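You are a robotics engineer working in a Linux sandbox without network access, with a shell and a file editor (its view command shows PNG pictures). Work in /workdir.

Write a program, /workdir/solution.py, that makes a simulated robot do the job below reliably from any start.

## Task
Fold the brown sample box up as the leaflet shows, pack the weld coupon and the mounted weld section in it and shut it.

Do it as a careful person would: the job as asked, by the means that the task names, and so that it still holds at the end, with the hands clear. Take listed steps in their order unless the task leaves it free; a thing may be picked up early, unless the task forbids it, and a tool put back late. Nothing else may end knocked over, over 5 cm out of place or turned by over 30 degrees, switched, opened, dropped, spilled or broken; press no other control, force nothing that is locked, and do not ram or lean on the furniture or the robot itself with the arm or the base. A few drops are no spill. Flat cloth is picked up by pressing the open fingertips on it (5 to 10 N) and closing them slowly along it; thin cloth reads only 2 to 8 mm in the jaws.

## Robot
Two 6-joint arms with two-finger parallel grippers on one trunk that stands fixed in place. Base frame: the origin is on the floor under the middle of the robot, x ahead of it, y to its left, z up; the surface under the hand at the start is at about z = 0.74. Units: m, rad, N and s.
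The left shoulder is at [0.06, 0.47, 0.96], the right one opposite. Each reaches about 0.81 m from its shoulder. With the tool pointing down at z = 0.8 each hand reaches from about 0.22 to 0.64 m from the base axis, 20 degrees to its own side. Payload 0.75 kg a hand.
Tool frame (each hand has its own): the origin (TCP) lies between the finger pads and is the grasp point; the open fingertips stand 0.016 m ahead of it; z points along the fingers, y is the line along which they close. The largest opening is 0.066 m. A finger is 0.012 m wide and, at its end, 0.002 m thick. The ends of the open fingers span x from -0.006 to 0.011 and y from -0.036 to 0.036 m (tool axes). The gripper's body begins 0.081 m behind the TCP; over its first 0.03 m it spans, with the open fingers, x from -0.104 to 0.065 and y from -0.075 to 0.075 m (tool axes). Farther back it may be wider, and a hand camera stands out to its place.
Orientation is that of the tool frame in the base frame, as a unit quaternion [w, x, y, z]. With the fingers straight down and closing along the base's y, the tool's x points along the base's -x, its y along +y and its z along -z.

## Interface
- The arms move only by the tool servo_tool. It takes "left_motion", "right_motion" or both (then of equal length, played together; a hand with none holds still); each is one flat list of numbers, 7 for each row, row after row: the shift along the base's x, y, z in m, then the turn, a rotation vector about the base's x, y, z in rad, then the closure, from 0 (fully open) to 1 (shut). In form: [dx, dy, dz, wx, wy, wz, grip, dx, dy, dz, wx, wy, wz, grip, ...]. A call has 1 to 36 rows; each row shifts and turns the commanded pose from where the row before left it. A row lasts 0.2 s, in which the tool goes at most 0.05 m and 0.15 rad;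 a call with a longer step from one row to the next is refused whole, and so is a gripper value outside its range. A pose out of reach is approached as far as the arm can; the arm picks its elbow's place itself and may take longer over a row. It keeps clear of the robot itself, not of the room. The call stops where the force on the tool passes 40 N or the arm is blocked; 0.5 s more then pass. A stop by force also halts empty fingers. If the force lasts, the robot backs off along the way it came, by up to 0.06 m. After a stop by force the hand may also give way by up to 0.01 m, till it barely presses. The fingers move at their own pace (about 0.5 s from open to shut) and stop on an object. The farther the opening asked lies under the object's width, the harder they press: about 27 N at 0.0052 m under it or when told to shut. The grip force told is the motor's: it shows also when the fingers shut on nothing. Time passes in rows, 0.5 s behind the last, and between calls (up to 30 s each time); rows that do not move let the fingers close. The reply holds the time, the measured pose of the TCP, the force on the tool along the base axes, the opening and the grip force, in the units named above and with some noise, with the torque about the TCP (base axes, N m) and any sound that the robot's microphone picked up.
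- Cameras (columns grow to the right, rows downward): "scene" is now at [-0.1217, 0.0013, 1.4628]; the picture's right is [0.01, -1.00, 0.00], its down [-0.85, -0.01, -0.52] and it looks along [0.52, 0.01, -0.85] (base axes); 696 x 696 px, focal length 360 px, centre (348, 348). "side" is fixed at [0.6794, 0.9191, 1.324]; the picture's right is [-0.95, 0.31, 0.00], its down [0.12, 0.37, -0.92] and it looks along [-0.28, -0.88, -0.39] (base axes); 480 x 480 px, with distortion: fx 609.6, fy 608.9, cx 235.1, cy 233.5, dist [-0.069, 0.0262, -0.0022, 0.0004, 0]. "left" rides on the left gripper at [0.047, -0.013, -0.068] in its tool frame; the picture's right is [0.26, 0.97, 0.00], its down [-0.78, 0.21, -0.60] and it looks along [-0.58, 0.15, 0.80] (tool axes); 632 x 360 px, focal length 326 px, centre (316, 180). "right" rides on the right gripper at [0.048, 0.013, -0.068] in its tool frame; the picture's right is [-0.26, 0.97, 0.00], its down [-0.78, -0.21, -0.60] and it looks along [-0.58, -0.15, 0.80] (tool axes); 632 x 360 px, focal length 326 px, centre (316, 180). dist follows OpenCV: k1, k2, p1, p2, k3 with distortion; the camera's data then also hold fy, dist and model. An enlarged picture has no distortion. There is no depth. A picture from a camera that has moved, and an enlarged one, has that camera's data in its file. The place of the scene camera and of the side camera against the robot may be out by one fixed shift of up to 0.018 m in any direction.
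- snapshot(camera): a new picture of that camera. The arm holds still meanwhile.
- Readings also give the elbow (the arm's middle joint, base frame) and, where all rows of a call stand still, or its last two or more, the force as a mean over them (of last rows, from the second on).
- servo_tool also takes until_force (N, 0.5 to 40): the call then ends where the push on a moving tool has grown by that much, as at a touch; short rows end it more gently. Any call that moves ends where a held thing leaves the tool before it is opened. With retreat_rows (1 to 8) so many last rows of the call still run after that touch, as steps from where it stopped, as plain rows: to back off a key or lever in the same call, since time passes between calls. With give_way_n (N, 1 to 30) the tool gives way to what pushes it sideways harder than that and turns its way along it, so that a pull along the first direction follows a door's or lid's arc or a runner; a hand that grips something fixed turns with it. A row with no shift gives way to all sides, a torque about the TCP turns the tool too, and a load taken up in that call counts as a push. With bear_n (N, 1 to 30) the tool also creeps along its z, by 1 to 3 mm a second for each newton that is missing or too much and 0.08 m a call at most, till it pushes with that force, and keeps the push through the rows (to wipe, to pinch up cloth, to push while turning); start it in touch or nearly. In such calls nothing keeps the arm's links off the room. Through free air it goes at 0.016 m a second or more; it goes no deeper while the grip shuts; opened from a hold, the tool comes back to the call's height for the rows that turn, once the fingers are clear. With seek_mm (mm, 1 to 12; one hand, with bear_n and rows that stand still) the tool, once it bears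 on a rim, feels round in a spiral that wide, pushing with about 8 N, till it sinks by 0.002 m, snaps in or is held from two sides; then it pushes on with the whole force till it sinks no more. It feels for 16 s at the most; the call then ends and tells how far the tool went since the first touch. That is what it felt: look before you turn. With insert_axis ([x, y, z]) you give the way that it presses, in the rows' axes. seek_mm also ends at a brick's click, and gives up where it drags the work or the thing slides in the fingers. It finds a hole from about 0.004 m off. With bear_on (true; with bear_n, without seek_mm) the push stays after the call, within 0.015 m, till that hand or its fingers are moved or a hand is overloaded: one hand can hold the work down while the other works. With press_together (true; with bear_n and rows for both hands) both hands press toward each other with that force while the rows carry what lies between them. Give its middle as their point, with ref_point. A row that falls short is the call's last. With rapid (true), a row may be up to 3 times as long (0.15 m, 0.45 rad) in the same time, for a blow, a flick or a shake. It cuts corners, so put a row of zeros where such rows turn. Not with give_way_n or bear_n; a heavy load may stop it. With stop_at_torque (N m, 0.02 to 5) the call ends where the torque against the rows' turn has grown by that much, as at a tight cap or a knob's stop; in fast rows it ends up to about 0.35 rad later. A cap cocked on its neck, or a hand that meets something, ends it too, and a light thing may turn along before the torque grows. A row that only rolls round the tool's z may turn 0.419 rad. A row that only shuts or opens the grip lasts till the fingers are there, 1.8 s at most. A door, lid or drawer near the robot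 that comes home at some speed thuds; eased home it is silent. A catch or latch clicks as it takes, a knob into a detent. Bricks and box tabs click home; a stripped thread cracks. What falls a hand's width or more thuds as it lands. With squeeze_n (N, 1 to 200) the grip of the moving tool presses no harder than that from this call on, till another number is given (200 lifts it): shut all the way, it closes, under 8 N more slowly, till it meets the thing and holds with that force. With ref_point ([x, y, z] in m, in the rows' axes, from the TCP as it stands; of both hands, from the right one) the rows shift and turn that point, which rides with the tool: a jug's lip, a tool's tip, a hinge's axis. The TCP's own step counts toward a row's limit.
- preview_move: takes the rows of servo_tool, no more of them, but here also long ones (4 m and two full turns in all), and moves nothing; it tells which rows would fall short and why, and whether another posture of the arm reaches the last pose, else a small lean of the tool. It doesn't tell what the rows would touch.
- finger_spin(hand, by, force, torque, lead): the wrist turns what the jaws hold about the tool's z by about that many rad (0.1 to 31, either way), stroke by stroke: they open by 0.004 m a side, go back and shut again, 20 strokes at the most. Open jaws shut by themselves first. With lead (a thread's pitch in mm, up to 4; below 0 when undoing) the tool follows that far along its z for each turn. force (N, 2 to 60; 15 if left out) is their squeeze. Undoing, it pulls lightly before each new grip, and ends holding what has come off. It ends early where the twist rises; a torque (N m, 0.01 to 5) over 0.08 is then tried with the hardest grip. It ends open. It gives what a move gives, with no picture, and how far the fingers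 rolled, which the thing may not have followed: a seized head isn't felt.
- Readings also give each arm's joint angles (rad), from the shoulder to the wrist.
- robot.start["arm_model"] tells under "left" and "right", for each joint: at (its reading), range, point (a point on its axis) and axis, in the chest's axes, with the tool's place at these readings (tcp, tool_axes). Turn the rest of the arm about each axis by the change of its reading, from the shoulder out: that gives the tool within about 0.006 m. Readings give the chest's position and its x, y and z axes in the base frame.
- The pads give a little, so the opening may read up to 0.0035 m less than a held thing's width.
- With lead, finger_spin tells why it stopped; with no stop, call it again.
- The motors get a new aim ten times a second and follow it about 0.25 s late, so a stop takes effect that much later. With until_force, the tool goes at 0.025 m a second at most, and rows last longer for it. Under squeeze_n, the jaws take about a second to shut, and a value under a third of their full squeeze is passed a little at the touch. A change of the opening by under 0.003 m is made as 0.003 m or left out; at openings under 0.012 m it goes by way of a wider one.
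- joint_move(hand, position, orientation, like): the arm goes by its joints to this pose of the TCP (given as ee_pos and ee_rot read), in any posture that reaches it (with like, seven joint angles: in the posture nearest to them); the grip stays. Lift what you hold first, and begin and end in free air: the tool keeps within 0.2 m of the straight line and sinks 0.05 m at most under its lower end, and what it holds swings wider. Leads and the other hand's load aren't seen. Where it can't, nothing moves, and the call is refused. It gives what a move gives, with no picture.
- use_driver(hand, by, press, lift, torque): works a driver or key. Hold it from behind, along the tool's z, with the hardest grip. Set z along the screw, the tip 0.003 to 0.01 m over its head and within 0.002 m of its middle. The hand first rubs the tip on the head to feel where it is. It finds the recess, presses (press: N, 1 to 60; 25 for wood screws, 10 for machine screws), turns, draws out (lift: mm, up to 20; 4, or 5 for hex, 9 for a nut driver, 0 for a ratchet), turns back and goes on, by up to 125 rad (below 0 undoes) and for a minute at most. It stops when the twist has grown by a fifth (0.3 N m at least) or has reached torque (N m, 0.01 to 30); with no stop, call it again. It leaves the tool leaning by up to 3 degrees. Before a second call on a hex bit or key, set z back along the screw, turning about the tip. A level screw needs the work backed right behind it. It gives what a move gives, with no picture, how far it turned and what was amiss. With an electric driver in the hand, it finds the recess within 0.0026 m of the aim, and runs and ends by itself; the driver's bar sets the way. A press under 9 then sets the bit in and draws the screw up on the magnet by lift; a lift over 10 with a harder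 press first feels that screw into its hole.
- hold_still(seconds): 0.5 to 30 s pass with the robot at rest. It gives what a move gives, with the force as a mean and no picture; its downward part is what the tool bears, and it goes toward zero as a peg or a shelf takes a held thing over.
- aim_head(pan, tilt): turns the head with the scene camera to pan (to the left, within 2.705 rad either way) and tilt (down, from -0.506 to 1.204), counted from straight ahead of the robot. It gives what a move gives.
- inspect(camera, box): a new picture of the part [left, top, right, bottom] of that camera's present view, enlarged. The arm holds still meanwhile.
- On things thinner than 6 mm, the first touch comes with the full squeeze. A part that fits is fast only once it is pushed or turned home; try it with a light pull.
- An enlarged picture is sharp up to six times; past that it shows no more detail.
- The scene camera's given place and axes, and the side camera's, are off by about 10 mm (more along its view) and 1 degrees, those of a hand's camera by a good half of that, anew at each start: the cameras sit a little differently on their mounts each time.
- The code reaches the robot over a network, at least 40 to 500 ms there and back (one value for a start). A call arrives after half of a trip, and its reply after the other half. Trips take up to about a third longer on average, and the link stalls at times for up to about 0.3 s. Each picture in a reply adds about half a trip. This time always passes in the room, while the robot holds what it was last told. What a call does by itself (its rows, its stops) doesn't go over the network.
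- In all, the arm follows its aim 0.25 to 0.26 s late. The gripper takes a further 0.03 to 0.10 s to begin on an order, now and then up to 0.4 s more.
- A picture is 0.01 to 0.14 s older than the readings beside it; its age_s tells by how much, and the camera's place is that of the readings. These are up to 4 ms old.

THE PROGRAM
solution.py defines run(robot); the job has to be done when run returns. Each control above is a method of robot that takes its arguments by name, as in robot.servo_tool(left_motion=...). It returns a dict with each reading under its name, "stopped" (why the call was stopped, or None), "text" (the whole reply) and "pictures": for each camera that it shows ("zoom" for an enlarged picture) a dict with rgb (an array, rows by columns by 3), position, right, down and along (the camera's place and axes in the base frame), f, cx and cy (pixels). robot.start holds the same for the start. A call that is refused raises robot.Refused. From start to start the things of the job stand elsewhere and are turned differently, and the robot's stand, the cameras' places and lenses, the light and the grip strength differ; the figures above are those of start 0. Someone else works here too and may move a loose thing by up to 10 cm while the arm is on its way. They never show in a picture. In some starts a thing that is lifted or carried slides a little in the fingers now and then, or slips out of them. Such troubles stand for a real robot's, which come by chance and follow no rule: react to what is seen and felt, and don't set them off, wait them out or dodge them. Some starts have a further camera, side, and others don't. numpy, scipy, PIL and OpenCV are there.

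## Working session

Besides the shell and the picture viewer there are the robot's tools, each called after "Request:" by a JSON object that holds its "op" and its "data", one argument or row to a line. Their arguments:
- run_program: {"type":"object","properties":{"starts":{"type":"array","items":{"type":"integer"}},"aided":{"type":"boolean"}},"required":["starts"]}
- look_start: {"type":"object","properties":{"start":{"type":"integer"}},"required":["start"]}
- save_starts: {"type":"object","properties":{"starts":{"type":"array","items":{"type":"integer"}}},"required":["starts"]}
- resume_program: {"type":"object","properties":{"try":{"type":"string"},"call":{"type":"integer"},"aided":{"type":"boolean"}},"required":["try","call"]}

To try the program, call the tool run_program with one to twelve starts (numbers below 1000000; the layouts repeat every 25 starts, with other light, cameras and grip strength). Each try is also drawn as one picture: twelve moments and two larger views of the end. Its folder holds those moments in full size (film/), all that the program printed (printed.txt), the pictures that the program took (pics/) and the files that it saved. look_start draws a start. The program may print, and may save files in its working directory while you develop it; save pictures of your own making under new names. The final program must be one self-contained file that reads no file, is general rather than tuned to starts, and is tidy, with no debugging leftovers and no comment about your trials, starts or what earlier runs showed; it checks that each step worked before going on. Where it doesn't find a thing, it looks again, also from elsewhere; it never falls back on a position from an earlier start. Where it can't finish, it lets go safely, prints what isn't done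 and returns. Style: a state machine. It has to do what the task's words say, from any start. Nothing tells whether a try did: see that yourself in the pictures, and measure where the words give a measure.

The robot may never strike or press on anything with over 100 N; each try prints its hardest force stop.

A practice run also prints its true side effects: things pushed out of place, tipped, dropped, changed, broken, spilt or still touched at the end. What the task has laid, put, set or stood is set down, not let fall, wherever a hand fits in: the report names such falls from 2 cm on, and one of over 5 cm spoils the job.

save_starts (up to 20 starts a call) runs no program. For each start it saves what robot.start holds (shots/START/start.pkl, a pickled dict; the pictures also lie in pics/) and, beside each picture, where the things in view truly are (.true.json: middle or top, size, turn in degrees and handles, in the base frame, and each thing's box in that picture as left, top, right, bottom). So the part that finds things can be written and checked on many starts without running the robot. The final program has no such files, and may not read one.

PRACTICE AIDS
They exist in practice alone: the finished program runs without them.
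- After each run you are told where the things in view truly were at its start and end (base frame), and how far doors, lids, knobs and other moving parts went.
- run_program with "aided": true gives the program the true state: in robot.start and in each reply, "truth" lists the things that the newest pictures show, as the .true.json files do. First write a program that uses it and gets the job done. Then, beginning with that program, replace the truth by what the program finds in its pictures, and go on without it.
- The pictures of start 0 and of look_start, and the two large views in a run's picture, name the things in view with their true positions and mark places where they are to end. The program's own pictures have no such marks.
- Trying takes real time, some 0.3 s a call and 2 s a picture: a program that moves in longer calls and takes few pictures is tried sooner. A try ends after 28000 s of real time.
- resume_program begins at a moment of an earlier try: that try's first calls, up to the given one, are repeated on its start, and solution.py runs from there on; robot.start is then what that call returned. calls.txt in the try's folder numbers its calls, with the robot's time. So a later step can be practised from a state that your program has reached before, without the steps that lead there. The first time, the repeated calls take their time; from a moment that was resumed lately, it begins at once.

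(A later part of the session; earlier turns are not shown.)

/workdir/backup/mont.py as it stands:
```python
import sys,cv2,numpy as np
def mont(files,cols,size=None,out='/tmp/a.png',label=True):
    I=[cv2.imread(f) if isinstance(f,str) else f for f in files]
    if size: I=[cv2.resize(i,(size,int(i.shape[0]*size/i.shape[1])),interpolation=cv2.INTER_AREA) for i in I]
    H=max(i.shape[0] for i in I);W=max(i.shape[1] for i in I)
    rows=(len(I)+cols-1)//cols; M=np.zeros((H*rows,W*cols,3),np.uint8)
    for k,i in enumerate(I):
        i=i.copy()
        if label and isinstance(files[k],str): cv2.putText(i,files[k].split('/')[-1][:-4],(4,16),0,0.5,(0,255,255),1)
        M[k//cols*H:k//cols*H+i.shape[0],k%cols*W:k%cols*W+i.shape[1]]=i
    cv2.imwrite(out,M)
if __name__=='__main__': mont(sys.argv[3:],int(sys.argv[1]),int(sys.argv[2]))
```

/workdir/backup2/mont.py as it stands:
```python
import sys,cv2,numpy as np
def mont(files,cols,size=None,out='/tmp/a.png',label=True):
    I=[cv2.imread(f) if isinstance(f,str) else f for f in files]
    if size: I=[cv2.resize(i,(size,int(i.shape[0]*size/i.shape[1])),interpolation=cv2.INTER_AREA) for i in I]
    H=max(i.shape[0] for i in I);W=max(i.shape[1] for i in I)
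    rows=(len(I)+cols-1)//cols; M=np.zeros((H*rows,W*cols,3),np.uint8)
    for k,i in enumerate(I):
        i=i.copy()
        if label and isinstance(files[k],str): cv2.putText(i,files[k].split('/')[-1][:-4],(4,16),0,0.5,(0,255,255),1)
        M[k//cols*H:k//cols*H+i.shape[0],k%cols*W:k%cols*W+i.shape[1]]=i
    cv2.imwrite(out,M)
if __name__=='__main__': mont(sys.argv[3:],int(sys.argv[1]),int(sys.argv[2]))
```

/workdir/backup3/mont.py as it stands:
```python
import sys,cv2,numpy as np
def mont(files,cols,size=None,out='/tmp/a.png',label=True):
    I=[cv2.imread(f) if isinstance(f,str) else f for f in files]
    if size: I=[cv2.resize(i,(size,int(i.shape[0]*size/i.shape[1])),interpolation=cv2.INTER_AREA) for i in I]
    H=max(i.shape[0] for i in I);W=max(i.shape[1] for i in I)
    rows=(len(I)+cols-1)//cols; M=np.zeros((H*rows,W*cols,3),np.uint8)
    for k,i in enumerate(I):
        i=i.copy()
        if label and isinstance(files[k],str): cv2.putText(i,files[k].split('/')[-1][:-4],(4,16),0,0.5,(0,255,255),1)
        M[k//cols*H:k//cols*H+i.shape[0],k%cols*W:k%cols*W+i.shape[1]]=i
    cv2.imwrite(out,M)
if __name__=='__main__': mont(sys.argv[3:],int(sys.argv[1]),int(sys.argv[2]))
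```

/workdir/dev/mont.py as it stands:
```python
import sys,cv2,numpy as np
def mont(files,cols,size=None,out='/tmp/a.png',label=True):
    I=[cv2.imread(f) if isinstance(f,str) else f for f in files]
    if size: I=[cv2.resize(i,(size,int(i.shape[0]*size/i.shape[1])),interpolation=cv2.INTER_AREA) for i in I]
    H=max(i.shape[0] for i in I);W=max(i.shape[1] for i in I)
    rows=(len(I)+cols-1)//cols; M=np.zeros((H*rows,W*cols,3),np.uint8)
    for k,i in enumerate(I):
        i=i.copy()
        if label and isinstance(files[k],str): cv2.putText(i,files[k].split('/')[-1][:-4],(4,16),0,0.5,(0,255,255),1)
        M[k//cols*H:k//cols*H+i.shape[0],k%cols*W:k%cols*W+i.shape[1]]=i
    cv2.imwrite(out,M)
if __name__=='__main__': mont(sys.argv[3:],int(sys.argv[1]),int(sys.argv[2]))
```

```bash
cd /workdir/dev; cat h_box.py; cat dbg.py x_cmp.py t_plan.py sum.py
```

```text
# ---------------------------------------------------------------- fitting the folded box to a picture

TRAY = ("front wall", "wall top", "inner wall", "right side", "left side", "right front ear", "left front ear")
SHADED = ("front wall", "right side", "left side", "right wing", "left wing", "flap")
SWING = {"back wall": (0, 92), "lid": (0, 98), "front wall": (0, 92), "wall top": (0, 100), "inner wall": (0, 105)}


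def held(box, name):
    """Whether the box's shape leaves this crease no play that could be seen."""
    return box.rolled and name in TRAY or box.shut and name not in ("back wall", "lid")


def stays(box):
    """The front wall springs back unless the inner wall hooks over the ears."""
    return box.angles["front wall"] < 70 or box.angles["wall top"] + box.angles["inner wall"] > 110


def hangs_on(name, crease):
    return name == crease or name != "floor" and hangs_on(PANELS[name].parent, crease)


MOVED_BY = np.array([[hangs_on(name, crease) for crease in CREASES] for name in NAMES])


class Fit:
    """The evidence in one view for where the box stands and how it is folded."""

    def __init__(self, view, colours, room):
        self.view = view
        self.card = np.float32(np.clip(4 * colours.warmth(view) - 2.8, -1, 1 - backdrop(view, room)) * (view.hidden < 0.01))
        self.coarse = cv2.resize(self.card, view.size // 2, interpolation=cv2.INTER_AREA)

    def search(self, box, guesses):
        """The place, with the turn of one of these guesses and not far from it, where the box covers the most card."""
        view, plane = self.view, Plane(self.view, cell=0.005)
        card, best = sample(self.card, view.project(plane.points)) * plane.known, (-np.inf, None)
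        for guess in guesses:
            there = box.at(guess)
            shadow = [view.on_plane(view.project(there.point(name, panel.corners)), TABLE) - guess.p for name, panel in PANELS.items()]
            score = cv2.filter2D(card, -1, plane.stencil(shadow, 0, 90), borderType=cv2.BORDER_CONSTANT)
            score -= 400 * np.linalg.norm(plane.xy - guess.p[:2], axis=-1)
            cell = np.unravel_index(score.argmax(), score.shape)
            best = max(best, (score[cell], Place(*plane.xy[cell], guess.yaw)), key=lambda pair: pair[0])
        return best[1]

    def score(self, box, place):
        """The card that the box covers, and the edges that it explains."""
        view, box = self.view, box.at(place)
        pixel = np.linalg.norm(view.p - place.p - UP * TABLE) / view.f
        covered = np.sum(silhouette(view, box, 2) * self.coarse) * (2 * pixel) ** 2 / 2e-5
        outline = Outline(view, box)
        crowd = np.exp(-cdist(outline.uv, outline.uv, "sqeuclidean") * (pixel / 0.005) ** 2).sum(1)
        return covered + 5 * np.sum((outline.profile(view, 2).max(1, initial=0) - 0.2) / crowd) - self.odd_shades(box)

    def odd_shades(self, box):
        """Card is equally bright on both sides of a flat crease, and seldom so across a folded one."""
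        spots = np.array([[box.point(name, panel.at(out, along * panel.width)) for along in (-0.3, -0.1, 0.1, 0.3)]
                          for crease in SHADED for panel in [PANELS[crease]] for name, out in ((crease, 0.018), (panel.parent, -0.018))])
        points, view = spots.reshape(-1, 3), self.view
        reach, uv = hits([box.frame(name) for name in NAMES], view.p, points), view.project(points)
        seen = ((reach.min(0) > 0.993) & (sample(self.card, uv) > 0)).reshape(-1, 2, 4).all(1)
        step = abs(np.diff(sample(view.light, uv).reshape(-1, 2, 4), axis=1)[:, 0])
        angles = np.abs([[box.angles[name]] for name in SHADED])
        return np.sum(seen * (4 * (angles < 15) * np.clip((step - 0.06) / 0.12, 0, 1) + 3 * (angles > 55) * np.clip((0.07 - step) / 0.05, 0, 1)))

    def scan(self, box, place, name, changing):
        """The box with this crease at whatever angle fits clearly better. One that was not worked on can only have jumped."""
        now, (low, high) = box.angles[name], SWING.get(name, (-45 if "ear" in name else 0, 130))
        step = 2.5 if name in ("lid", "back wall") else 5
        least, toll = (step, 2) if changing else (20, 8)
        boxes = [box.folded({name: a}) for a in np.arange(low, high, step) if abs(a - now) > least and not held(box, name)]
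        return max([box, *filter(stays, boxes)], key=lambda b: self.score(b, place) - toll * (b is not box))

    def refine(self, box, place, reaches, play):
        """Draws the box's edges onto those in the picture; each crease has about so many degrees of play."""
        fixed = [held(box, name) or abs(box.angles[name]) < 0.1 for name in CREASES]
        prior, moved = np.diag(np.r_[0.02, 0.02, 0.15, rad(np.where(fixed, 0.001, play))] ** -2), np.zeros(3 + len(CREASES))
        for reach in reaches:
            there = box.at(place)
            outline = Outline(self.view, there)
            miss, sure = outline.match(self.view, reach)
            slope = self.view.gradient(outline.points, outline.normal)
            pivots = [(UP, place.p)] + [(there.frame(n)[0] @ PANELS[n].axis, there.point(n, PANELS[n].hinge)) for n in CREASES]
            J = np.c_[slope[:, :2], np.transpose([np.sum(slope * np.cross(axis, outline.points - at), 1) for axis, at in pivots])]
            J[:, 3:] *= MOVED_BY[outline.panel]
            step = robust_step(J, miss, sure, np.where(outline.free, 1, 1.8) * (1 + reach / 6), prior, moved)[0]
            place, moved = Place(*(np.r_[place.p[:2], place.yaw] + step[:3])), moved + step
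            box = box.folded({name: box.angles[name] + change for name, change in zip(CREASES, deg(step[3:]))})
        return box, place

    def agreement(self, box, place):
        """The share of the box's free edges that the picture shows where they should be."""
        outline = Outline(self.view, box.at(place))
        return np.sum(outline.profile(self.view, 3).max(1, initial=0)[outline.free] > 0.2) / max(40, outline.free.sum())

    def strayed(self, box, place):
        """Whether the box's edges, as far as they are in sight, lie elsewhere."""
        outline = Outline(self.view, box.at(place))
        there = outline.profile(self.view, 1).max(1, initial=0)[outline.free] > 0.2
        return len(there) > 25 and (there.mean() < 0.55 or there.mean() < 0.8 and self.refine(box, place, (8, 8, 5, 3), 0.3)[1].apart(place) > 0.006)

    def best(self, starts, changing):
        """The shape and the place that fit best, beginning with each of these in turn."""
        found = []
        for box, place in starts:
            box, place = self.refine(box, place, (12, 8, 5), 0.3)
            for name in changing:
                box = self.scan(box, place, name, True)
            found.append(self.refine(box, place, (8, 5), 3))
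        box, place = max(found, key=lambda pair: self.score(*pair))
        for name in CREASES:
            box = self.scan(box, place, name, name in changing)
        return self.refine(box, place, (6, 4, 4), 3)


def hypotheses(before, after):
    """The shapes that a job may have left, and the creases that it may have changed."""
    changed = [name for name in CREASES if abs(after.angles[name] - before.angles[name]) > 5]
    halfway = before.folded({name: (before.angles[name] + after.angles[name]) / 2 for name in changed})
    return [after, before, halfway] if changed else [after], changed


def guesses_along(way):
    """Places along a way, and at its ends turned a little either way."""
    return [Place(*place.p[:2], place.yaw + swing) for place in way
            for swing in rad(np.arange(-24, 25, 4) if place in (way[0], way[-1]) else (-3, 0, 3))]


import builtins, pickle, time
_LOG=open('out.txt','w')
def print(*a): builtins.print(*a,file=_LOG,flush=True)
np.set_printoptions(precision=3,suppress=True,linewidth=200)
TN={'lid flap':'flap','right lid wing':'right wing','left lid wing':'left wing'}
SHORT={'right side':'Rs','left side':'Ls','right front ear':'Rfe','left front ear':'Lfe','right back ear':'Rbe','left back ear':'Lbe','front wall':'fw','wall top':'wt','inner wall':'iw','back wall':'bw','lid':'lid','right wing':'Rw','left wing':'Lw','flap':'fl'}
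class Spy:
    """wraps robot: logs calls, keeps the latest truth"""
    def __init__(s,robot):
        s.r=robot; s.start=robot.start; s.Refused=robot.Refused; s.T={}; s.n=0; s.shown={}; s.tag=''; s.quiet=False; s.ref=None; s._sc=None; s.note('start',{},robot.start)
    def note(s,name,k,r):
        for t in r.get('truth',[]): s.T[t['name']]=t
        s.time=r.get('time_s',getattr(s,'time',0) if 'time' in vars(s) else 0)
        d={a:b for a,b in r.items() if a!='pictures'}; d['call']=name; d['tag']=s.tag
        d['pics']={c:{a:b for a,b in p.items() if a!='rgb'} for c,p in r.get('pictures',{}).items()}
        with open('log.pkl','ab') as f: pickle.dump(d,f)
        s.last=r
    def __getattr__(s,name):
        def call(**k):
            r=getattr(s.r,name)(**k); s.n+=1; s.note(name,k,r); return r
        return call
    def angles(s): return {TN.get(n[17:],n[17:]):t['now'] for n,t in s.T.items() if 'now' in t}
    def place(s):
        b=s.T['brown sample box']; P=Place(*b['centre'][:2],rad(b['yaw'])); A=[[0,0,0]]; B=[b['centre']]
        for k in ('right side','left side','front wall','back wall'):
            t=s.T.get('brown sample box '+k)
            if t and np.linalg.norm((P.world(PANELS[k].hinge)-t['pivot'])[:2])<0.0025: A.append(PANELS[k].hinge); B.append(t['pivot'])
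        f=least_squares(lambda x:np.r_[(Place(*x).world(np.array(A))-B)[:,:2].ravel(),0.05*(x[2]-P.yaw)],[*P.p[:2],P.yaw]).x
        return Place(*f)
    def news(s,key='look'):
        b=s.T.get('brown sample box')
        if not b: return ''
        d={SHORT[k]:v for k,v in s.angles().items()}; d['box']=(*np.round(np.array(b['centre'][:2])*1000).astype(int).tolist(),b['yaw'],b['tilt'])
        old=s.shown.setdefault(key,{}); out={k:v for k,v in d.items() if (v!=old.get(k) if k=='box' else abs(v-old.get(k,0))>0.9)}
        old.update(out); return ' '.join(f'{k}={v}' for k,v in out.items()).replace(', ',',')
def _ints(v): return '['+' '.join(str(int(round(x))) for x in v)+']'
_update=Body.update
def _logged(self,reply,hands=()):
    _update(self,reply,hands); s=self.robot
    if not isinstance(s,Spy): return
    extra=[l for l in reply['text'].split('\n') if not l.startswith(('left_','right_','left joints','right joints','chest','head','time_s','stops so far'))]
    import inspect
    fr=[f.function for f in inspect.stack(0)[2:5] if f.function not in ('move','run','<module>')]
    print(s.n,'/'.join(fr[:1]),' | '.join(f"{h[0]}{_ints((A.tip-UP*TABLE)*1000)} e{_ints(A.error*1000)} F{_ints(A.force@A.work.R)}"+(f' w{A.width*1000:.0f}' if 0.002<A.width<0.064 else '') for h in hands for A in [self.arms[h]]),s.news('step'),' '.join(extra)[:160])
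Body.update=_logged
def desc(hand,k,place):
    z=k.R[:,2]; return f"{hand[0]} dir{deg(np.arctan2(z[1],z[0])):.0f} tilt{deg(np.arccos(-z[2])):.0f} q{_ints(deg(inverse(hand,place.world(k.tcps[0]),place.R@k.R)))}"
def pl(P): return f"({P.p[0]*1000:.0f},{P.p[1]*1000:.0f},{deg(P.yaw)%360:.0f})"
import os
if os.environ.get('FAKE'): Hands.meet_edge=lambda s,*a: None
def keep(what,**k):
    with open('state.pkl','ab') as f: pickle.dump(dict(what=what,**k),f)
def tup(P): return (*P.p[:2],P.yaw)
_work=Packer.work
def work(s):
    j,p,r=s.job,s.plan,s.hands.robot
    print(f"  do {r.n} t={r.time:.0f} cpu={time.process_time():.0f} {type(j).__name__} {j.name} {p.cost:.1f}",pl(s.place),'->'+pl(j.way[-1]) if j.way else '',*[desc(h,k,s.place)+' |' for h,k in p.strokes.items()])
    return _work(s)
Packer.work=work
_cal=Packer.calibrate
def calibrate(s):
    n=_cal(s); r=s.hands.robot
    if r.T: s.eyes.gauge=s.place.then(r.place().of(Place()))
    print('  calibrated',r.n,pl(s.place),pl(r.place()) if r.T else '',np.array(s.fixtures.edges).round(2).tolist(),[t.corners[[0,4],:2].round(2).tolist() for t in s.fixtures.things[1:]])
    keep('cal',n=r.n,fault=s.eyes.fault,faults={h:a.faults for h,a in s.hands.arms.items()},place=tup(s.place),gauge=tup(s.eyes.gauge) if r.T else None,edges=s.fixtures.edges,things=[t.corners for t in s.fixtures.things[1:]],colours=vars(s.eyes.colours))
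    return n
Packer.calibrate=calibrate
def run(robot):
    Packer(Spy(robot)).run()

_fb,_fi,_sc,_sk=Eyes.find_box,Eyes.find_items,Eyes.sees_change,Eyes.seek_items
def _gauge(s): return getattr(s,'gauge',None) if s.robot.T else None
def find_box(s,before,after,way,room):
    r=s.robot; n=r.n
    try: b,P=_fb(s,before,after,way,room)
    finally: keep('box',n=r.n,wide=n+1,before=before.angles,after=after.angles,way=[tup(p) for p in way],T=dict(r.T))
    txt=' '.join(f'{SHORT[k]}={b.angles[k]:.0f}' for k in CREASES if abs(b.angles[k]-before.angles[k])>2.5)
    if _gauge(s):
        d=s.gauge.then(r.place()).of(P); A=r.angles()
        txt+=f' | err({d.p[0]*1000:.0f},{d.p[1]*1000:.0f},{deg(wrap(d.yaw)):.1f}) '+' '.join(f'{SHORT[k]}:{b.angles[k]:.0f}/{A[k]:.0f}' for k in A if abs(b.angles[k]-A[k])>4 and not held(b,k))
    print('  look',r.n,pl(P),'AGAIN'*(r.n-n>2),txt)
    keep('fit',n=r.n,angles=b.angles,place=tup(P))
    return b,P
def _show(s,items,known):
    r=s.robot
    for n,i in items.items():
        if i is not known.get(n):
            e=''
            if _gauge(s) and n in r.T:
                t=r.T[n]; d=s.gauge.then(Place(*t['centre'][:2],rad(t['yaw']))).of(i.place); e=f"err {np.hypot(*d.p[:2])*1000:.0f}mm {deg(wrap(2*d.yaw)/2)*(n==COUPON):.0f}d tilt {t['tilt']}"
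            print('  item',r.n,n,pl(i.place),'in'*bool(i.base>TABLE),e)
def find_items(s,box,place,room,known):
    items=_fi(s,box,place,room,known); _show(s,items,known)
    for n in SIZES:
        if n not in items: print('  item MISSING',n)
    return items
def seek_items(s,names,place,room):
    items=_sk(s,names,place,room); print('  seek',names,list(items)); _show(s,items,{}); return items
def sees_change(s,box,place,loose,room):
    moved=_sc(s,box,place,loose,room); r=s.robot; keep('hover',n=r.n,angles=box.angles,place=tup(place),T=dict(r.T))
    if moved: print('  MOVED',r.n)
    return moved
Eyes.find_box,Eyes.find_items,Eyes.sees_change,Eyes.seek_items=find_box,find_items,sees_change,seek_items
"""planner dry run with ideal outcomes: t_plan.py STARTS (or run names); NOISE=seed shifts the estimates"""
import os; os.environ['LIB']='a_geo.py b_arm.py c_plan.py d_ops.py e_see.py f_room.py g_cal.py h_box.py i_eyes.py j_main.py'
exec(open('/workdir/dev/lib.py').read())
import time
R=pickle.load(open('/workdir/dev/rooms2.pkl','rb'))
SH={'right ':'R','left ':'L','front ':'f','back ':'b','inner wall':'roll','mounted weld section':'sec','weld coupon':'cou','side':'s','ear':'e','wing':'w','wall':'w'}
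def short(n):
    for a,b in SH.items(): n=n.replace(a,b)
    return n
class Sim(Packer):
    def __init__(s,n):
        c=None
        if not n.isdigit(): c=pickle.load(open(f'/workdir/runs/{n}/state.pkl','rb')); n=n.split('start')[1]
        n=int(n); E,L,T=R[n%25]; s.tries=Counter(); s.box=Box(); b=T['brown sample box']; seed=int(os.environ.get('NOISE',0)); s.rng=np.random.default_rng(n+100*seed)
        G=Place(*s.rng.normal(0,0.005,2)*(seed>0)); L=Place(*(np.array(L)+s.rng.normal(0,[0.004,0.004,0.015])*(seed>0)))
        s.fixtures=Room(E,[Solid(G.then(L).world(LEAFLET),1)])
        if c: G=Place(*c['gauge']); s.fixtures=Room(c['edges'],[Solid(t,1) for t in c['things']])
        s.place=G.then(Place(*b['centre'][:2],rad(b['yaw']))); s.items={k:Item(k,G.then(Place(*T[k]['centre'][:2],rad(T[k]['yaw'])))) for k in SIZES}; s.folded=set(); s.barred=[]; s.eyes=s; s.job=s.goal=None; s.out=[]
    def bare_table(s,spots): return spots[s.fixtures.inside(spots)>0.05]
    def look(s):
        s.job=None; s.box=Box({k:np.float64(v) for k,v in s.box.angles.items()}); s.box=s.loaded(SIZES)
        return s.move if s.goal and s.place.apart(s.goal)>0.03 else s.choose
    def work(s):
        j,p=s.job,s.plan
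        if j.way:
            new=j.way[-1].then(Place(*s.rng.normal(0,0.003,2),s.rng.normal(0,0.02)))
            for k,i in s.items.items():
                if i.base>TABLE: s.items[k]=Item(k,new.then(s.place.of(i.place)),i.base)
            s.place=new; s.out.append(f"{type(j).__name__[0]}{p.cost:.0f}({new.p[0]*100:.0f},{new.p[1]*100:.0f},{deg(new.yaw)%360:.0f})")
        else:
            if isinstance(j,Transfer): s.items[j.name]=p.target
            s.out.append(('PARK-' if getattr(j,'base',0)==TABLE else '')+f"{short(j.name)}:{p.cost:.1f}")
        s.box=j.outcome; return s.look
    def finish(s): return None
    def run(s):
        st=s.choose; s.t0=time.process_time()
        try:
            while st:
                st=st()
                if len(s.out)>60 or time.process_time()-s.t0>240: raise Stuck('endless')
        except Stuck as e: s.out.append('STUCK '+str(e))
if __name__=='__main__':
  for n in sys.argv[1:]:
    t=time.process_time(); s=Sim(n); s.run(); print(n,f'{time.process_time()-t:.0f}s',' '.join(s.out),flush=True)
"""sum.py RUNPREFIX [n]: one line per job"""
import sys,glob,re
for R in sorted(glob.glob(f'/workdir/runs/{sys.argv[1]}*')):
    print('==',R[14:]); line=''
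    for l in open(R+'/out.txt'):
        if l[0].isdigit(): continue
        l=l.strip()
        if l.startswith('do '):
            if line: print(line)
            w=l.split(' |')[0]; w=re.sub(r' [lr] dir.*','',w); w=re.sub(r' cpu=\d+| move the box','',w); line=w[3:].replace('right ','R').replace('left ','L')
        elif l.startswith('look'): line+=' => '+' '.join(l.split()[2:])
        else: line+=' !'+l[:150]
    print(line)
```

```bash
cd /workdir/dev; ls ../runs/056_start20/pics | tail -8; python3 mont.py 2 700 ../runs/056_start20/pics/79[0-9]_zoom.png; python3 sum.py 056_start20 | tail -50 | cut -c1-260
```

```text
796_zoom.json
796_zoom.png
797_zoom.json
797_zoom.png
798_zoom.json
798_zoom.png
799_zoom.json
799_zoom.png
== 056_start20
 !calibrated 63 (374,-138,128) (378,-140,128) [[-1.0, 0.0, 0.24], [-0.71, 0.7, 0.16], [0.7, 0.71, -0.78]] [[[0.72, -0.1], [0.47, -0.43]]] => (374,-138,128) | err(-0,-0,0.0) !item 67 mounted weld section (585,90,0)  err 2mm -0d tilt 0 !item 67 weld coupon (549,
67 t=129 Drag 3.8 (374,-138,128) ->(374,12,178) => (378,-12,163) | err(0,0,0.1)
81 t=169 Drag 0.4 (378,-12,163) ->(374,12,178) => (375,16,173) | err(1,0,-0.0)
96 t=204 RaiseLid lid 0.2 (375,16,173)  => (374,18,173) lid=23 | err(1,-0,-0.2)
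127 t=260 Drag 3.4 (374,18,173) ->(454,-102,153) => (433,-73,165) | err(0,-0,-0.2)
142 t=296 Drag 0.3 (433,-73,165) ->(474,-132,143) => (447,-107,157) | err(-0,0,-0.2)
158 t=336 Drag 0.3 (447,-107,157) ->(474,-132,143) => (452,-112,154) | err(0,-0,0.1)
174 t=375 Drag 0.3 (452,-112,154) ->(474,-132,143) => (457,-118,151) | err(-0,0,-0.2)
189 t=414 Drag 0.3 (457,-118,151) ->(474,-132,143) => (463,-119,149) | err(0,-0,-0.1)
205 t=452 Drag 0.3 (463,-119,149) ->(474,-132,143) => (470,-123,147) | err(0,0,-0.3)
221 t=490 FoldOver Rside 1.3 (470,-123,147)  => (473,-124,147) Rs=83 Rfe=-13 Rbe=-13 | err(-0,0,-0.2)
261 t=570 Transfer mounted weld section 2.1 (473,-124,147)  => (473,-124,147) | err(-0,0,-0.2) !item 280 mounted weld section (659,325,0)  err 6mm -0d tilt 0
280 t=612 Transfer weld coupon 1.9 (473,-124,147)  => (473,-124,147) | err(-0,0,-0.2) !item 298 weld coupon (661,206,158)  err 5mm 2d tilt 0
298 t=651 Carry 0.0 (473,-124,147) ->(393,56,217) => (390,58,217) Rs=80 | err(1,-0,-0.2)
309 t=680 FoldOver Lside 1.2 (390,58,217)  => (389,57,216) Ls=92 Lfe=-16 Lbe=-18 | err(1,-0,-0.4)
348 t=761 FoldEar Lfront ear 0.7 (389,57,216)  => (389,58,217) Lfe=90 | err(0,-0,-0.2)
367 t=806 Carry 0.0 (389,58,217) ->(449,88,157) => (448,86,157) Rs=77 | err(0,0,-0.2)
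377 t=833 FoldEar Rfront ear 0.8 (448,86,157)  => (445,85,158) Rs=86 Rfe=94 | err(1,1,-0.3) Rfe:94/90
396 t=878 Carry 0.0 (445,85,158) ->(445,25,158) => (445,26,157) | err(0,1,-0.2) Rfe:94/90
406 t=901 FoldOver front wall 0.5 (445,26,157)  => (446,24,157) fw=48 | err(0,0,-0.3) Rfe:94/90
444 t=969 RollFront inner wall 0.4 (446,24,157)  => (447,22,156) fw=90 wt=90 iw=90 Rs=90 Rfe=90 Lfe=90 | err(1,1,-0.2)
475 t=1030 Carry 0.0 (447,22,156) ->(407,-8,166) => (409,-6,166) | err(1,-0,-0.3)
486 t=1056 FoldEar Lback ear 0.6 (409,-6,166)  => (409,-8,165) Lbe=87 | err(0,0,-0.3)
506 t=1107 Carry 0.4 (409,-8,165) ->(469,22,35) => (465,27,35) | err(-2,-1,-0.1)
518 t=1142 FoldEar Rback ear 0.8 (465,27,35)  => (467,28,36) Rbe=85 | err(-2,-0,-0.0)
536 t=1184 Carry 0.3 (467,28,36) ->(567,-2,86) => (566,-3,85) | err(-1,1,0.0)
547 t=1212 FoldOver Lwing 0.6 (566,-3,85)  => (564,-3,85) lid=18 Lw=97 | err(-1,2,-0.3)
582 t=1280 Carry 0.2 (564,-3,85) ->(564,-93,65) => (564,-97,65) | err(-1,0,-0.1)
594 t=1313 FoldOver Rwing 0.8 (564,-97,65)  => (563,-97,66) Rw=95 | err(-1,0,0.0)
630 t=1380 Carry 0.0 (563,-97,66) ->(463,-187,6) => (460,-189,6) | err(-1,-1,0.2) Lw:92/97
643 t=1412 FoldOver flap 0.9 (460,-189,6)  => (456,-189,4) fl=72 | err(-0,-1,0.0) Lw:92/96
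681 t=1478 Carry 0.0 (456,-189,4) ->(456,-159,14) => (453,-157,14) | err(-0,-1,0.1) Lw:92/96
692 t=1507 CreaseBack back wall 3.3 (453,-157,14)  => (451,-154,15) bw=18 lid=24 | err(-1,-0,-0.0) Lw:92/96
714 t=1559 Carry 0.0 (451,-154,15) ->(351,-4,325) => (353,-7,325) fl=72 Rbe=87 Lbe=89 | err(0,0,-0.2)
725 t=1593 Transfer mounted weld section 0.3 (353,-7,325)  !mounted weld section: stopped in row 11 (left hand): the held thing left the tool; the commanded pose is now the measured one => (353,-7,325) | err(0,0,-0.2) !item 739 mounted weld section (620,235,0)
```

View /tmp/a.png

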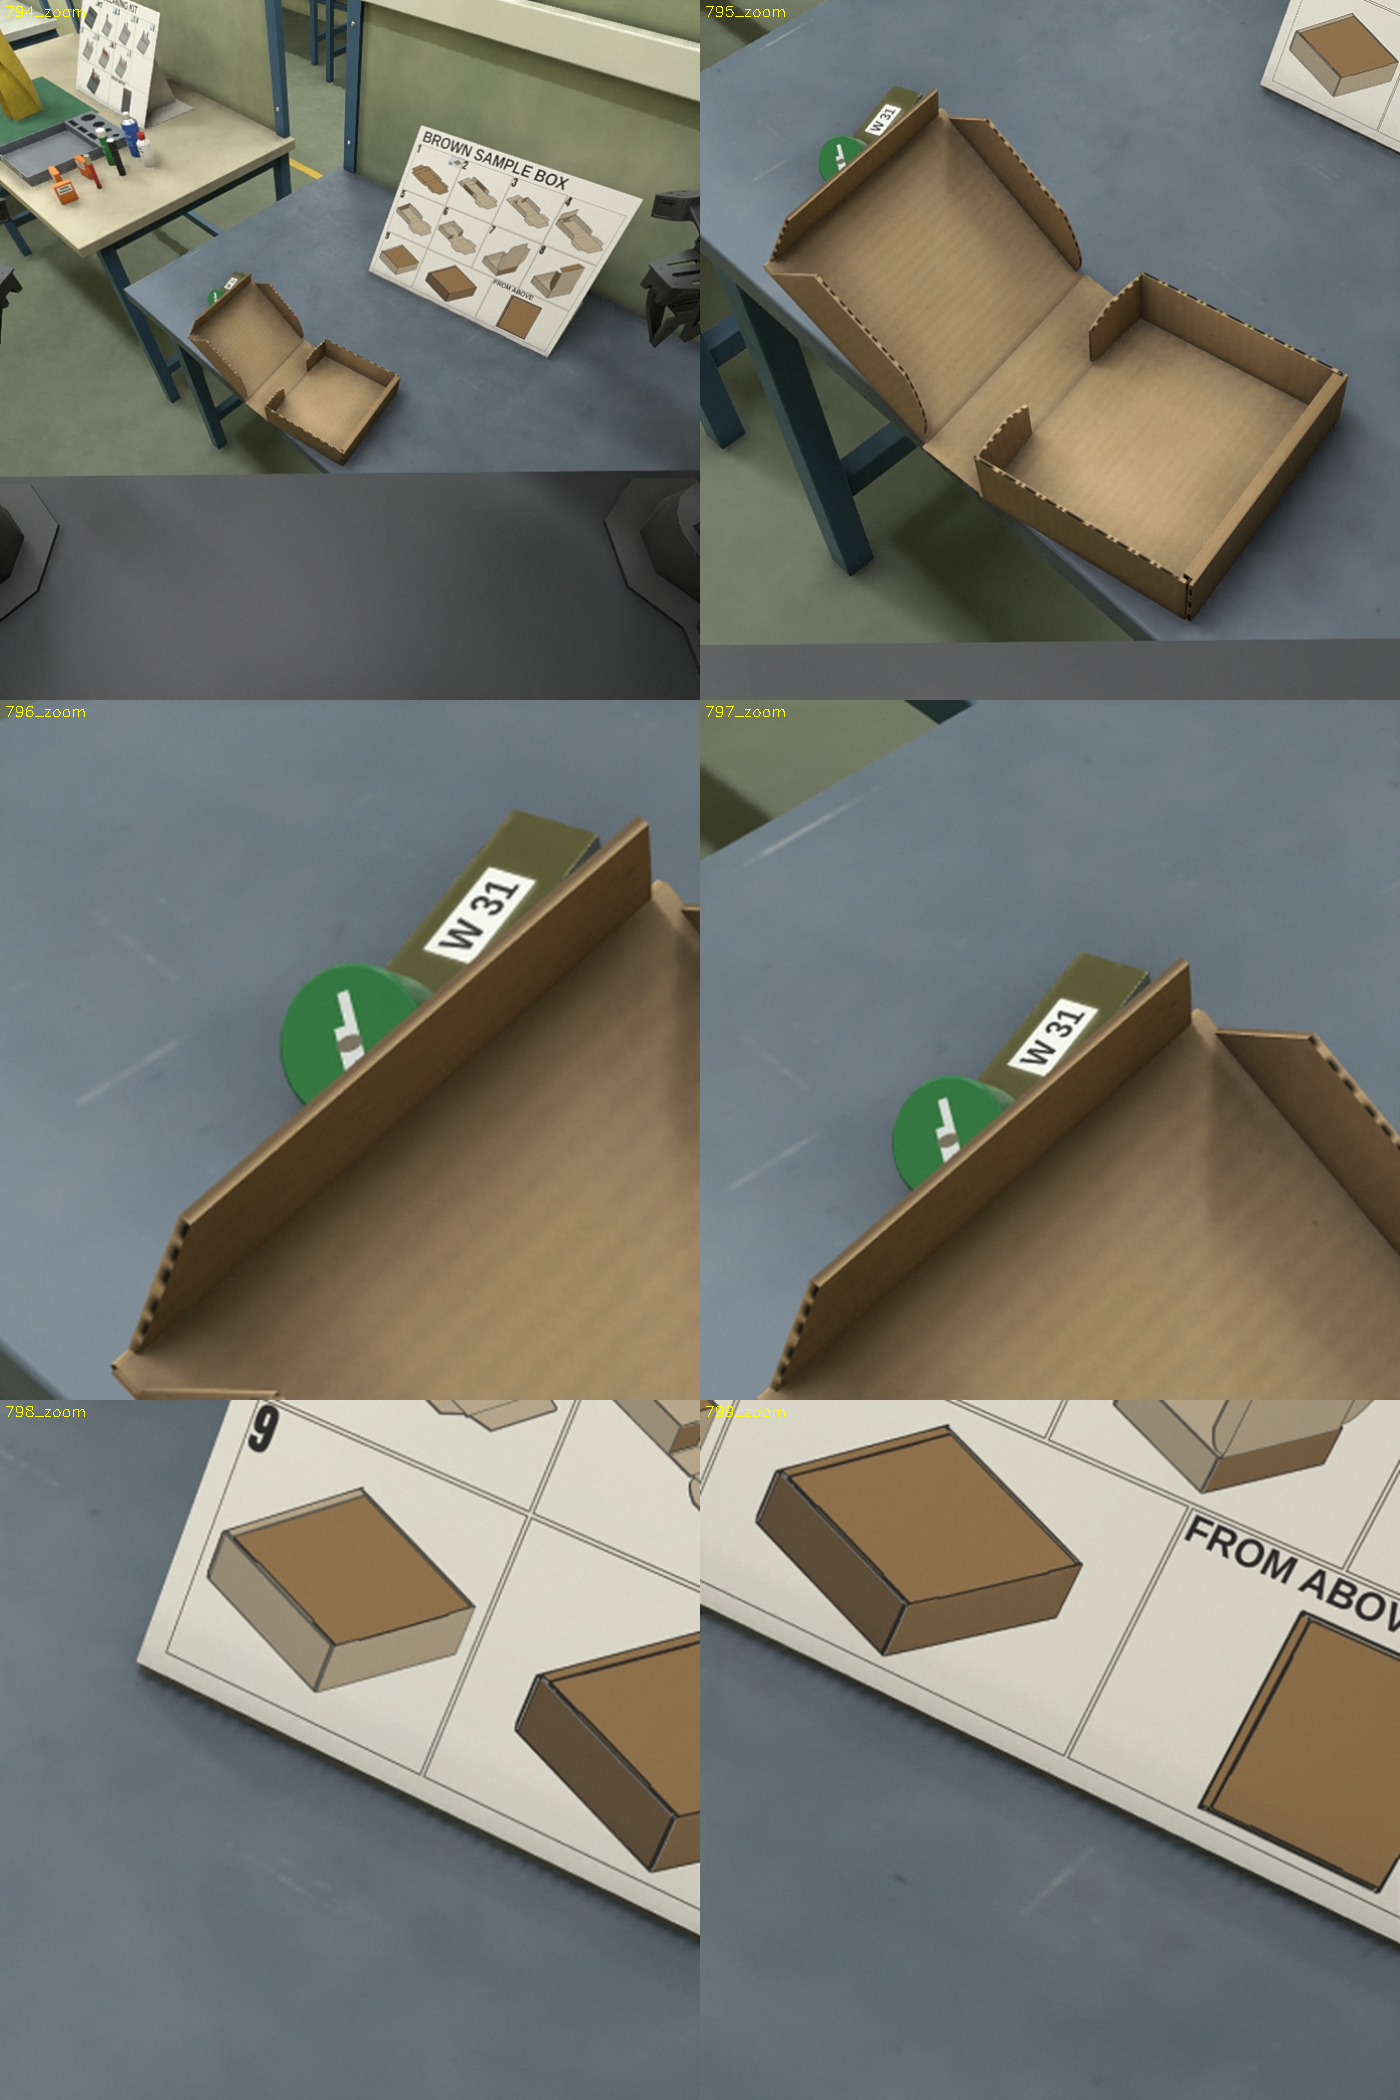

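```bash
cd /workdir/dev; grep -n "do 725" ../runs/056_start20/out.txt; awk 'NR>=1' ../runs/056_start20/out.txt | sed -n '/do 725/,$p' | cut -c1-250; cat ../runs/056_start20/printed.txt | tail; ls ../runs/056_start20
```

```text
668:  do 725 t=1593 cpu=175 Transfer mounted weld section 0.3 (353,-7,325)  l dir5 tilt15 q[-12 58 53 -6 54 21] |
  do 725 t=1593 cpu=175 Transfer mounted weld section 0.3 (353,-7,325)  l dir5 tilt15 q[-12 58 53 -6 54 21] |
726 travel l[61 445 105] e[-2 -2 -3] F[-8 -4 0]  
728 perform l[62 446 10] e[0 -1 -1] F[1 0 2]  
729 perform l[60 446 3] e[-2 -1 -4] F[-5 -3 3] w38  
730 ferry l[84 341 92] e[39 308 22] F[1 0 0]  stopped in row 11 (left hand): the held thing left the tool; the commanded pose is now the measured one
mounted weld section: stopped in row 11 (left hand): the held thing left the tool; the commanded pose is now the measured one
731 let_go l[83 341 108] e[-1 0 -4] F[1 0 -3]  
732 leave l[83 341 116] e[-1 0 -4] F[0 1 -3]  
733 travel l[-313 303 271] e[1 0 -3] F[3 1 3]  
  look 735 (353,-7,325)   | err(0,0,-0.2) 
  item 739 mounted weld section (620,235,0)  err 5mm -0d tilt 41
cannot go on: the hands cannot reach the box for 'mounted weld section'
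740 free l[-317 302 271] e[-4 -1 -1] F[2 1 0] w33 | r[164 -390 271] e[0 0 0] F[0 0 1] w39  
741 leave l[-317 302 271] e[-4 -1 -1] F[1 1 1] w33 | r[164 -390 271] e[0 0 0] F[0 1 0] w39  
742 travel l[-318 302 273] e[-4 -1 -1] F[0 1 -4] w33 | r[165 -389 274] e[0 0 0] F[1 2 -1] w39  
743 home l[-319 303 273] e[-5 0 -1] F[0 -1 1] w33  
not done: pack the mounted weld section, pack the weld coupon, shut the box
calls.txt
film
film.png
log.pkl
out.txt
pics
printed.txt
solution.py
state.pkl
```

```bash
cd /workdir/dev; cat t_ser.py t_roll.py; for r in 0 9 11 20; do for k in Rs Ls; do echo "== $r $k"; python3 t_ser.py 056_start$r $k 14 | cut -c1-420; done; done; python3 t_roll.py | tail -20
```

```text
exec(open('/workdir/dev/data.py').read())
run='/workdir/runs/'+sys.argv[1]; k={v:k for k,v in SHORT.items()}[sys.argv[2]]; T={}; last=0; out=[]
fits={r['n']:r for r in records(run) if r['what']=='fit'}
for n,d in enumerate(readlog(run)):
    for t in d.get('truth',[]): T[t['name']]=t
    a=true_angles(T).get(k,0)
    if abs(a-last)>0.7: out.append(f'{n}:{a:.0f}'); last=a
    if n in fits and a>20: out.append(f"[{fits[n]['angles'][k]:.0f}/{a:.0f}]")
print(' '.join(out[:int(sys.argv[3]) if len(sys.argv)>3 else 999]))
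exec(open('/workdir/dev/data.py').read())
import re
for run in sorted(glob.glob('/workdir/runs/0[45]*')):
    if not os.path.exists(run+'/out.txt'): continue
    txt=open(run+'/out.txt').read(); L=None
    ms=list(re.finditer(r'do (\d+) .*RollFront.*',txt))
    for m in ms[:1]:
        n=int(m[1]); L=readlog(run); T={}; A=[]
        for d in L[:n+32]:
            for t in d.get('truth',[]): T[t['name']]=t
            A.append(true_angles(T))
        a=A[n]; B=A[n:]; seg=txt[m.start():]; seg=seg[:seg.index('  look')] if '  look' in seg else seg
        if 'front wall' not in a: continue
        print(run[14:],len(ms),' '.join(f"{SHORT[k]}={a[k]:.0f}" for k in ('right side','left side','right front ear','left front ear','front wall')),'| peak fw',max(b['front wall'] for b in B),'min side',min(b['right side'] for b in B),min(b['left side'] for b in B),'clicks',seg.count('click'),'end',B[-1]['wall top'],B[-1]['inner wall'])
== 0 Rs
225:2 227:1 282:2 283:5 284:15 286:25 287:42 288:56 289:84 290:104 291:124 292:142 293:146 294:147
== 0 Ls
225:2 226:4 227:14 229:24 230:43 231:61 232:83 233:102 234:118 235:137 236:141 237:143 238:144 239:146
== 9 Rs
246:2 297:14 299:25 300:41 301:54 302:87 303:105 304:128 305:142 306:145 307:146 310:87 [85/87] [84/87]
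== 9 Ls
246:2 247:4 248:6 249:11 251:14 252:44 253:56 254:72 255:100 256:106 257:124 258:132 259:135 261:136
== 11 Rs
195:3 197:2 257:14 259:28 260:42 261:58 262:80 263:100 264:123 265:143 266:148 267:149 270:88 [85/88]
== 11 Ls
195:3 196:5 197:16 199:28 200:43 201:63 202:91 203:110 204:130 205:138 206:141 207:144 208:147 209:148
== 20 Rs
238:2 239:3 241:13 243:24 244:41 245:54 246:80 247:99 248:121 249:139 250:144 251:145 253:146 254:87
== 20 Ls
238:2 326:3 327:5 328:16 330:25 331:41 332:63 333:90 334:110 335:125 336:139 337:144 338:146 339:147
048_start14 1 Rs=87 Ls=84 Rfe=89 Lfe=88 fw=45 | peak fw 91.1 min side 86.6 84.1 clicks 0 end 75.3 103.6
048_start2 6 Rs=87 Ls=86 Rfe=92 Lfe=89 fw=46 | peak fw 90.7 min side 86.8 86.4 clicks 0 end 52.0 5.4
048_start7 1 Rs=86 Ls=87 Rfe=90 Lfe=90 fw=44 | peak fw 90.7 min side 86.2 86.6 clicks 0 end 76.6 102.3
053_start15 1 Rs=86 Ls=87 Rfe=89 Lfe=88 fw=46 | peak fw 90.6 min side 85.5 87.0 clicks 0 end 78.5 100.5
053_start17 1 Rs=85 Ls=87 Rfe=90 Lfe=90 fw=46 | peak fw 90.8 min side 85.2 86.7 clicks 2 end 79.5 99.5
053_start22 1 Rs=87 Ls=86 Rfe=91 Lfe=92 fw=45 | peak fw 91.1 min side 86.3 85.3 clicks 0 end 77.4 101.5
053_start5 1 Rs=87 Ls=86 Rfe=92 Lfe=88 fw=44 | peak fw 90.8 min side 86.6 85.6 clicks 0 end 76.6 102.3
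056_start0 2 Rs=85 Ls=87 Rfe=90 Lfe=91 fw=44 | peak fw 91.4 min side 84.5 86.1 clicks 0 end 42.9 5.8
056_start11 2 Rs=84 Ls=86 Rfe=91 Lfe=89 fw=43 | peak fw 91.5 min side 84.0 85.4 clicks 0 end 39.4 7.6
056_start20 1 Rs=86 Ls=86 Rfe=90 Lfe=90 fw=46 | peak fw 90.8 min side 85.4 86.3 clicks 2 end 79.7 99.3
056_start9 8 Rs=80 Ls=81 Rfe=88 Lfe=88 fw=44 | peak fw 107.0 min side 67.2 65.9 clicks 0 end 68.5 1.3
```

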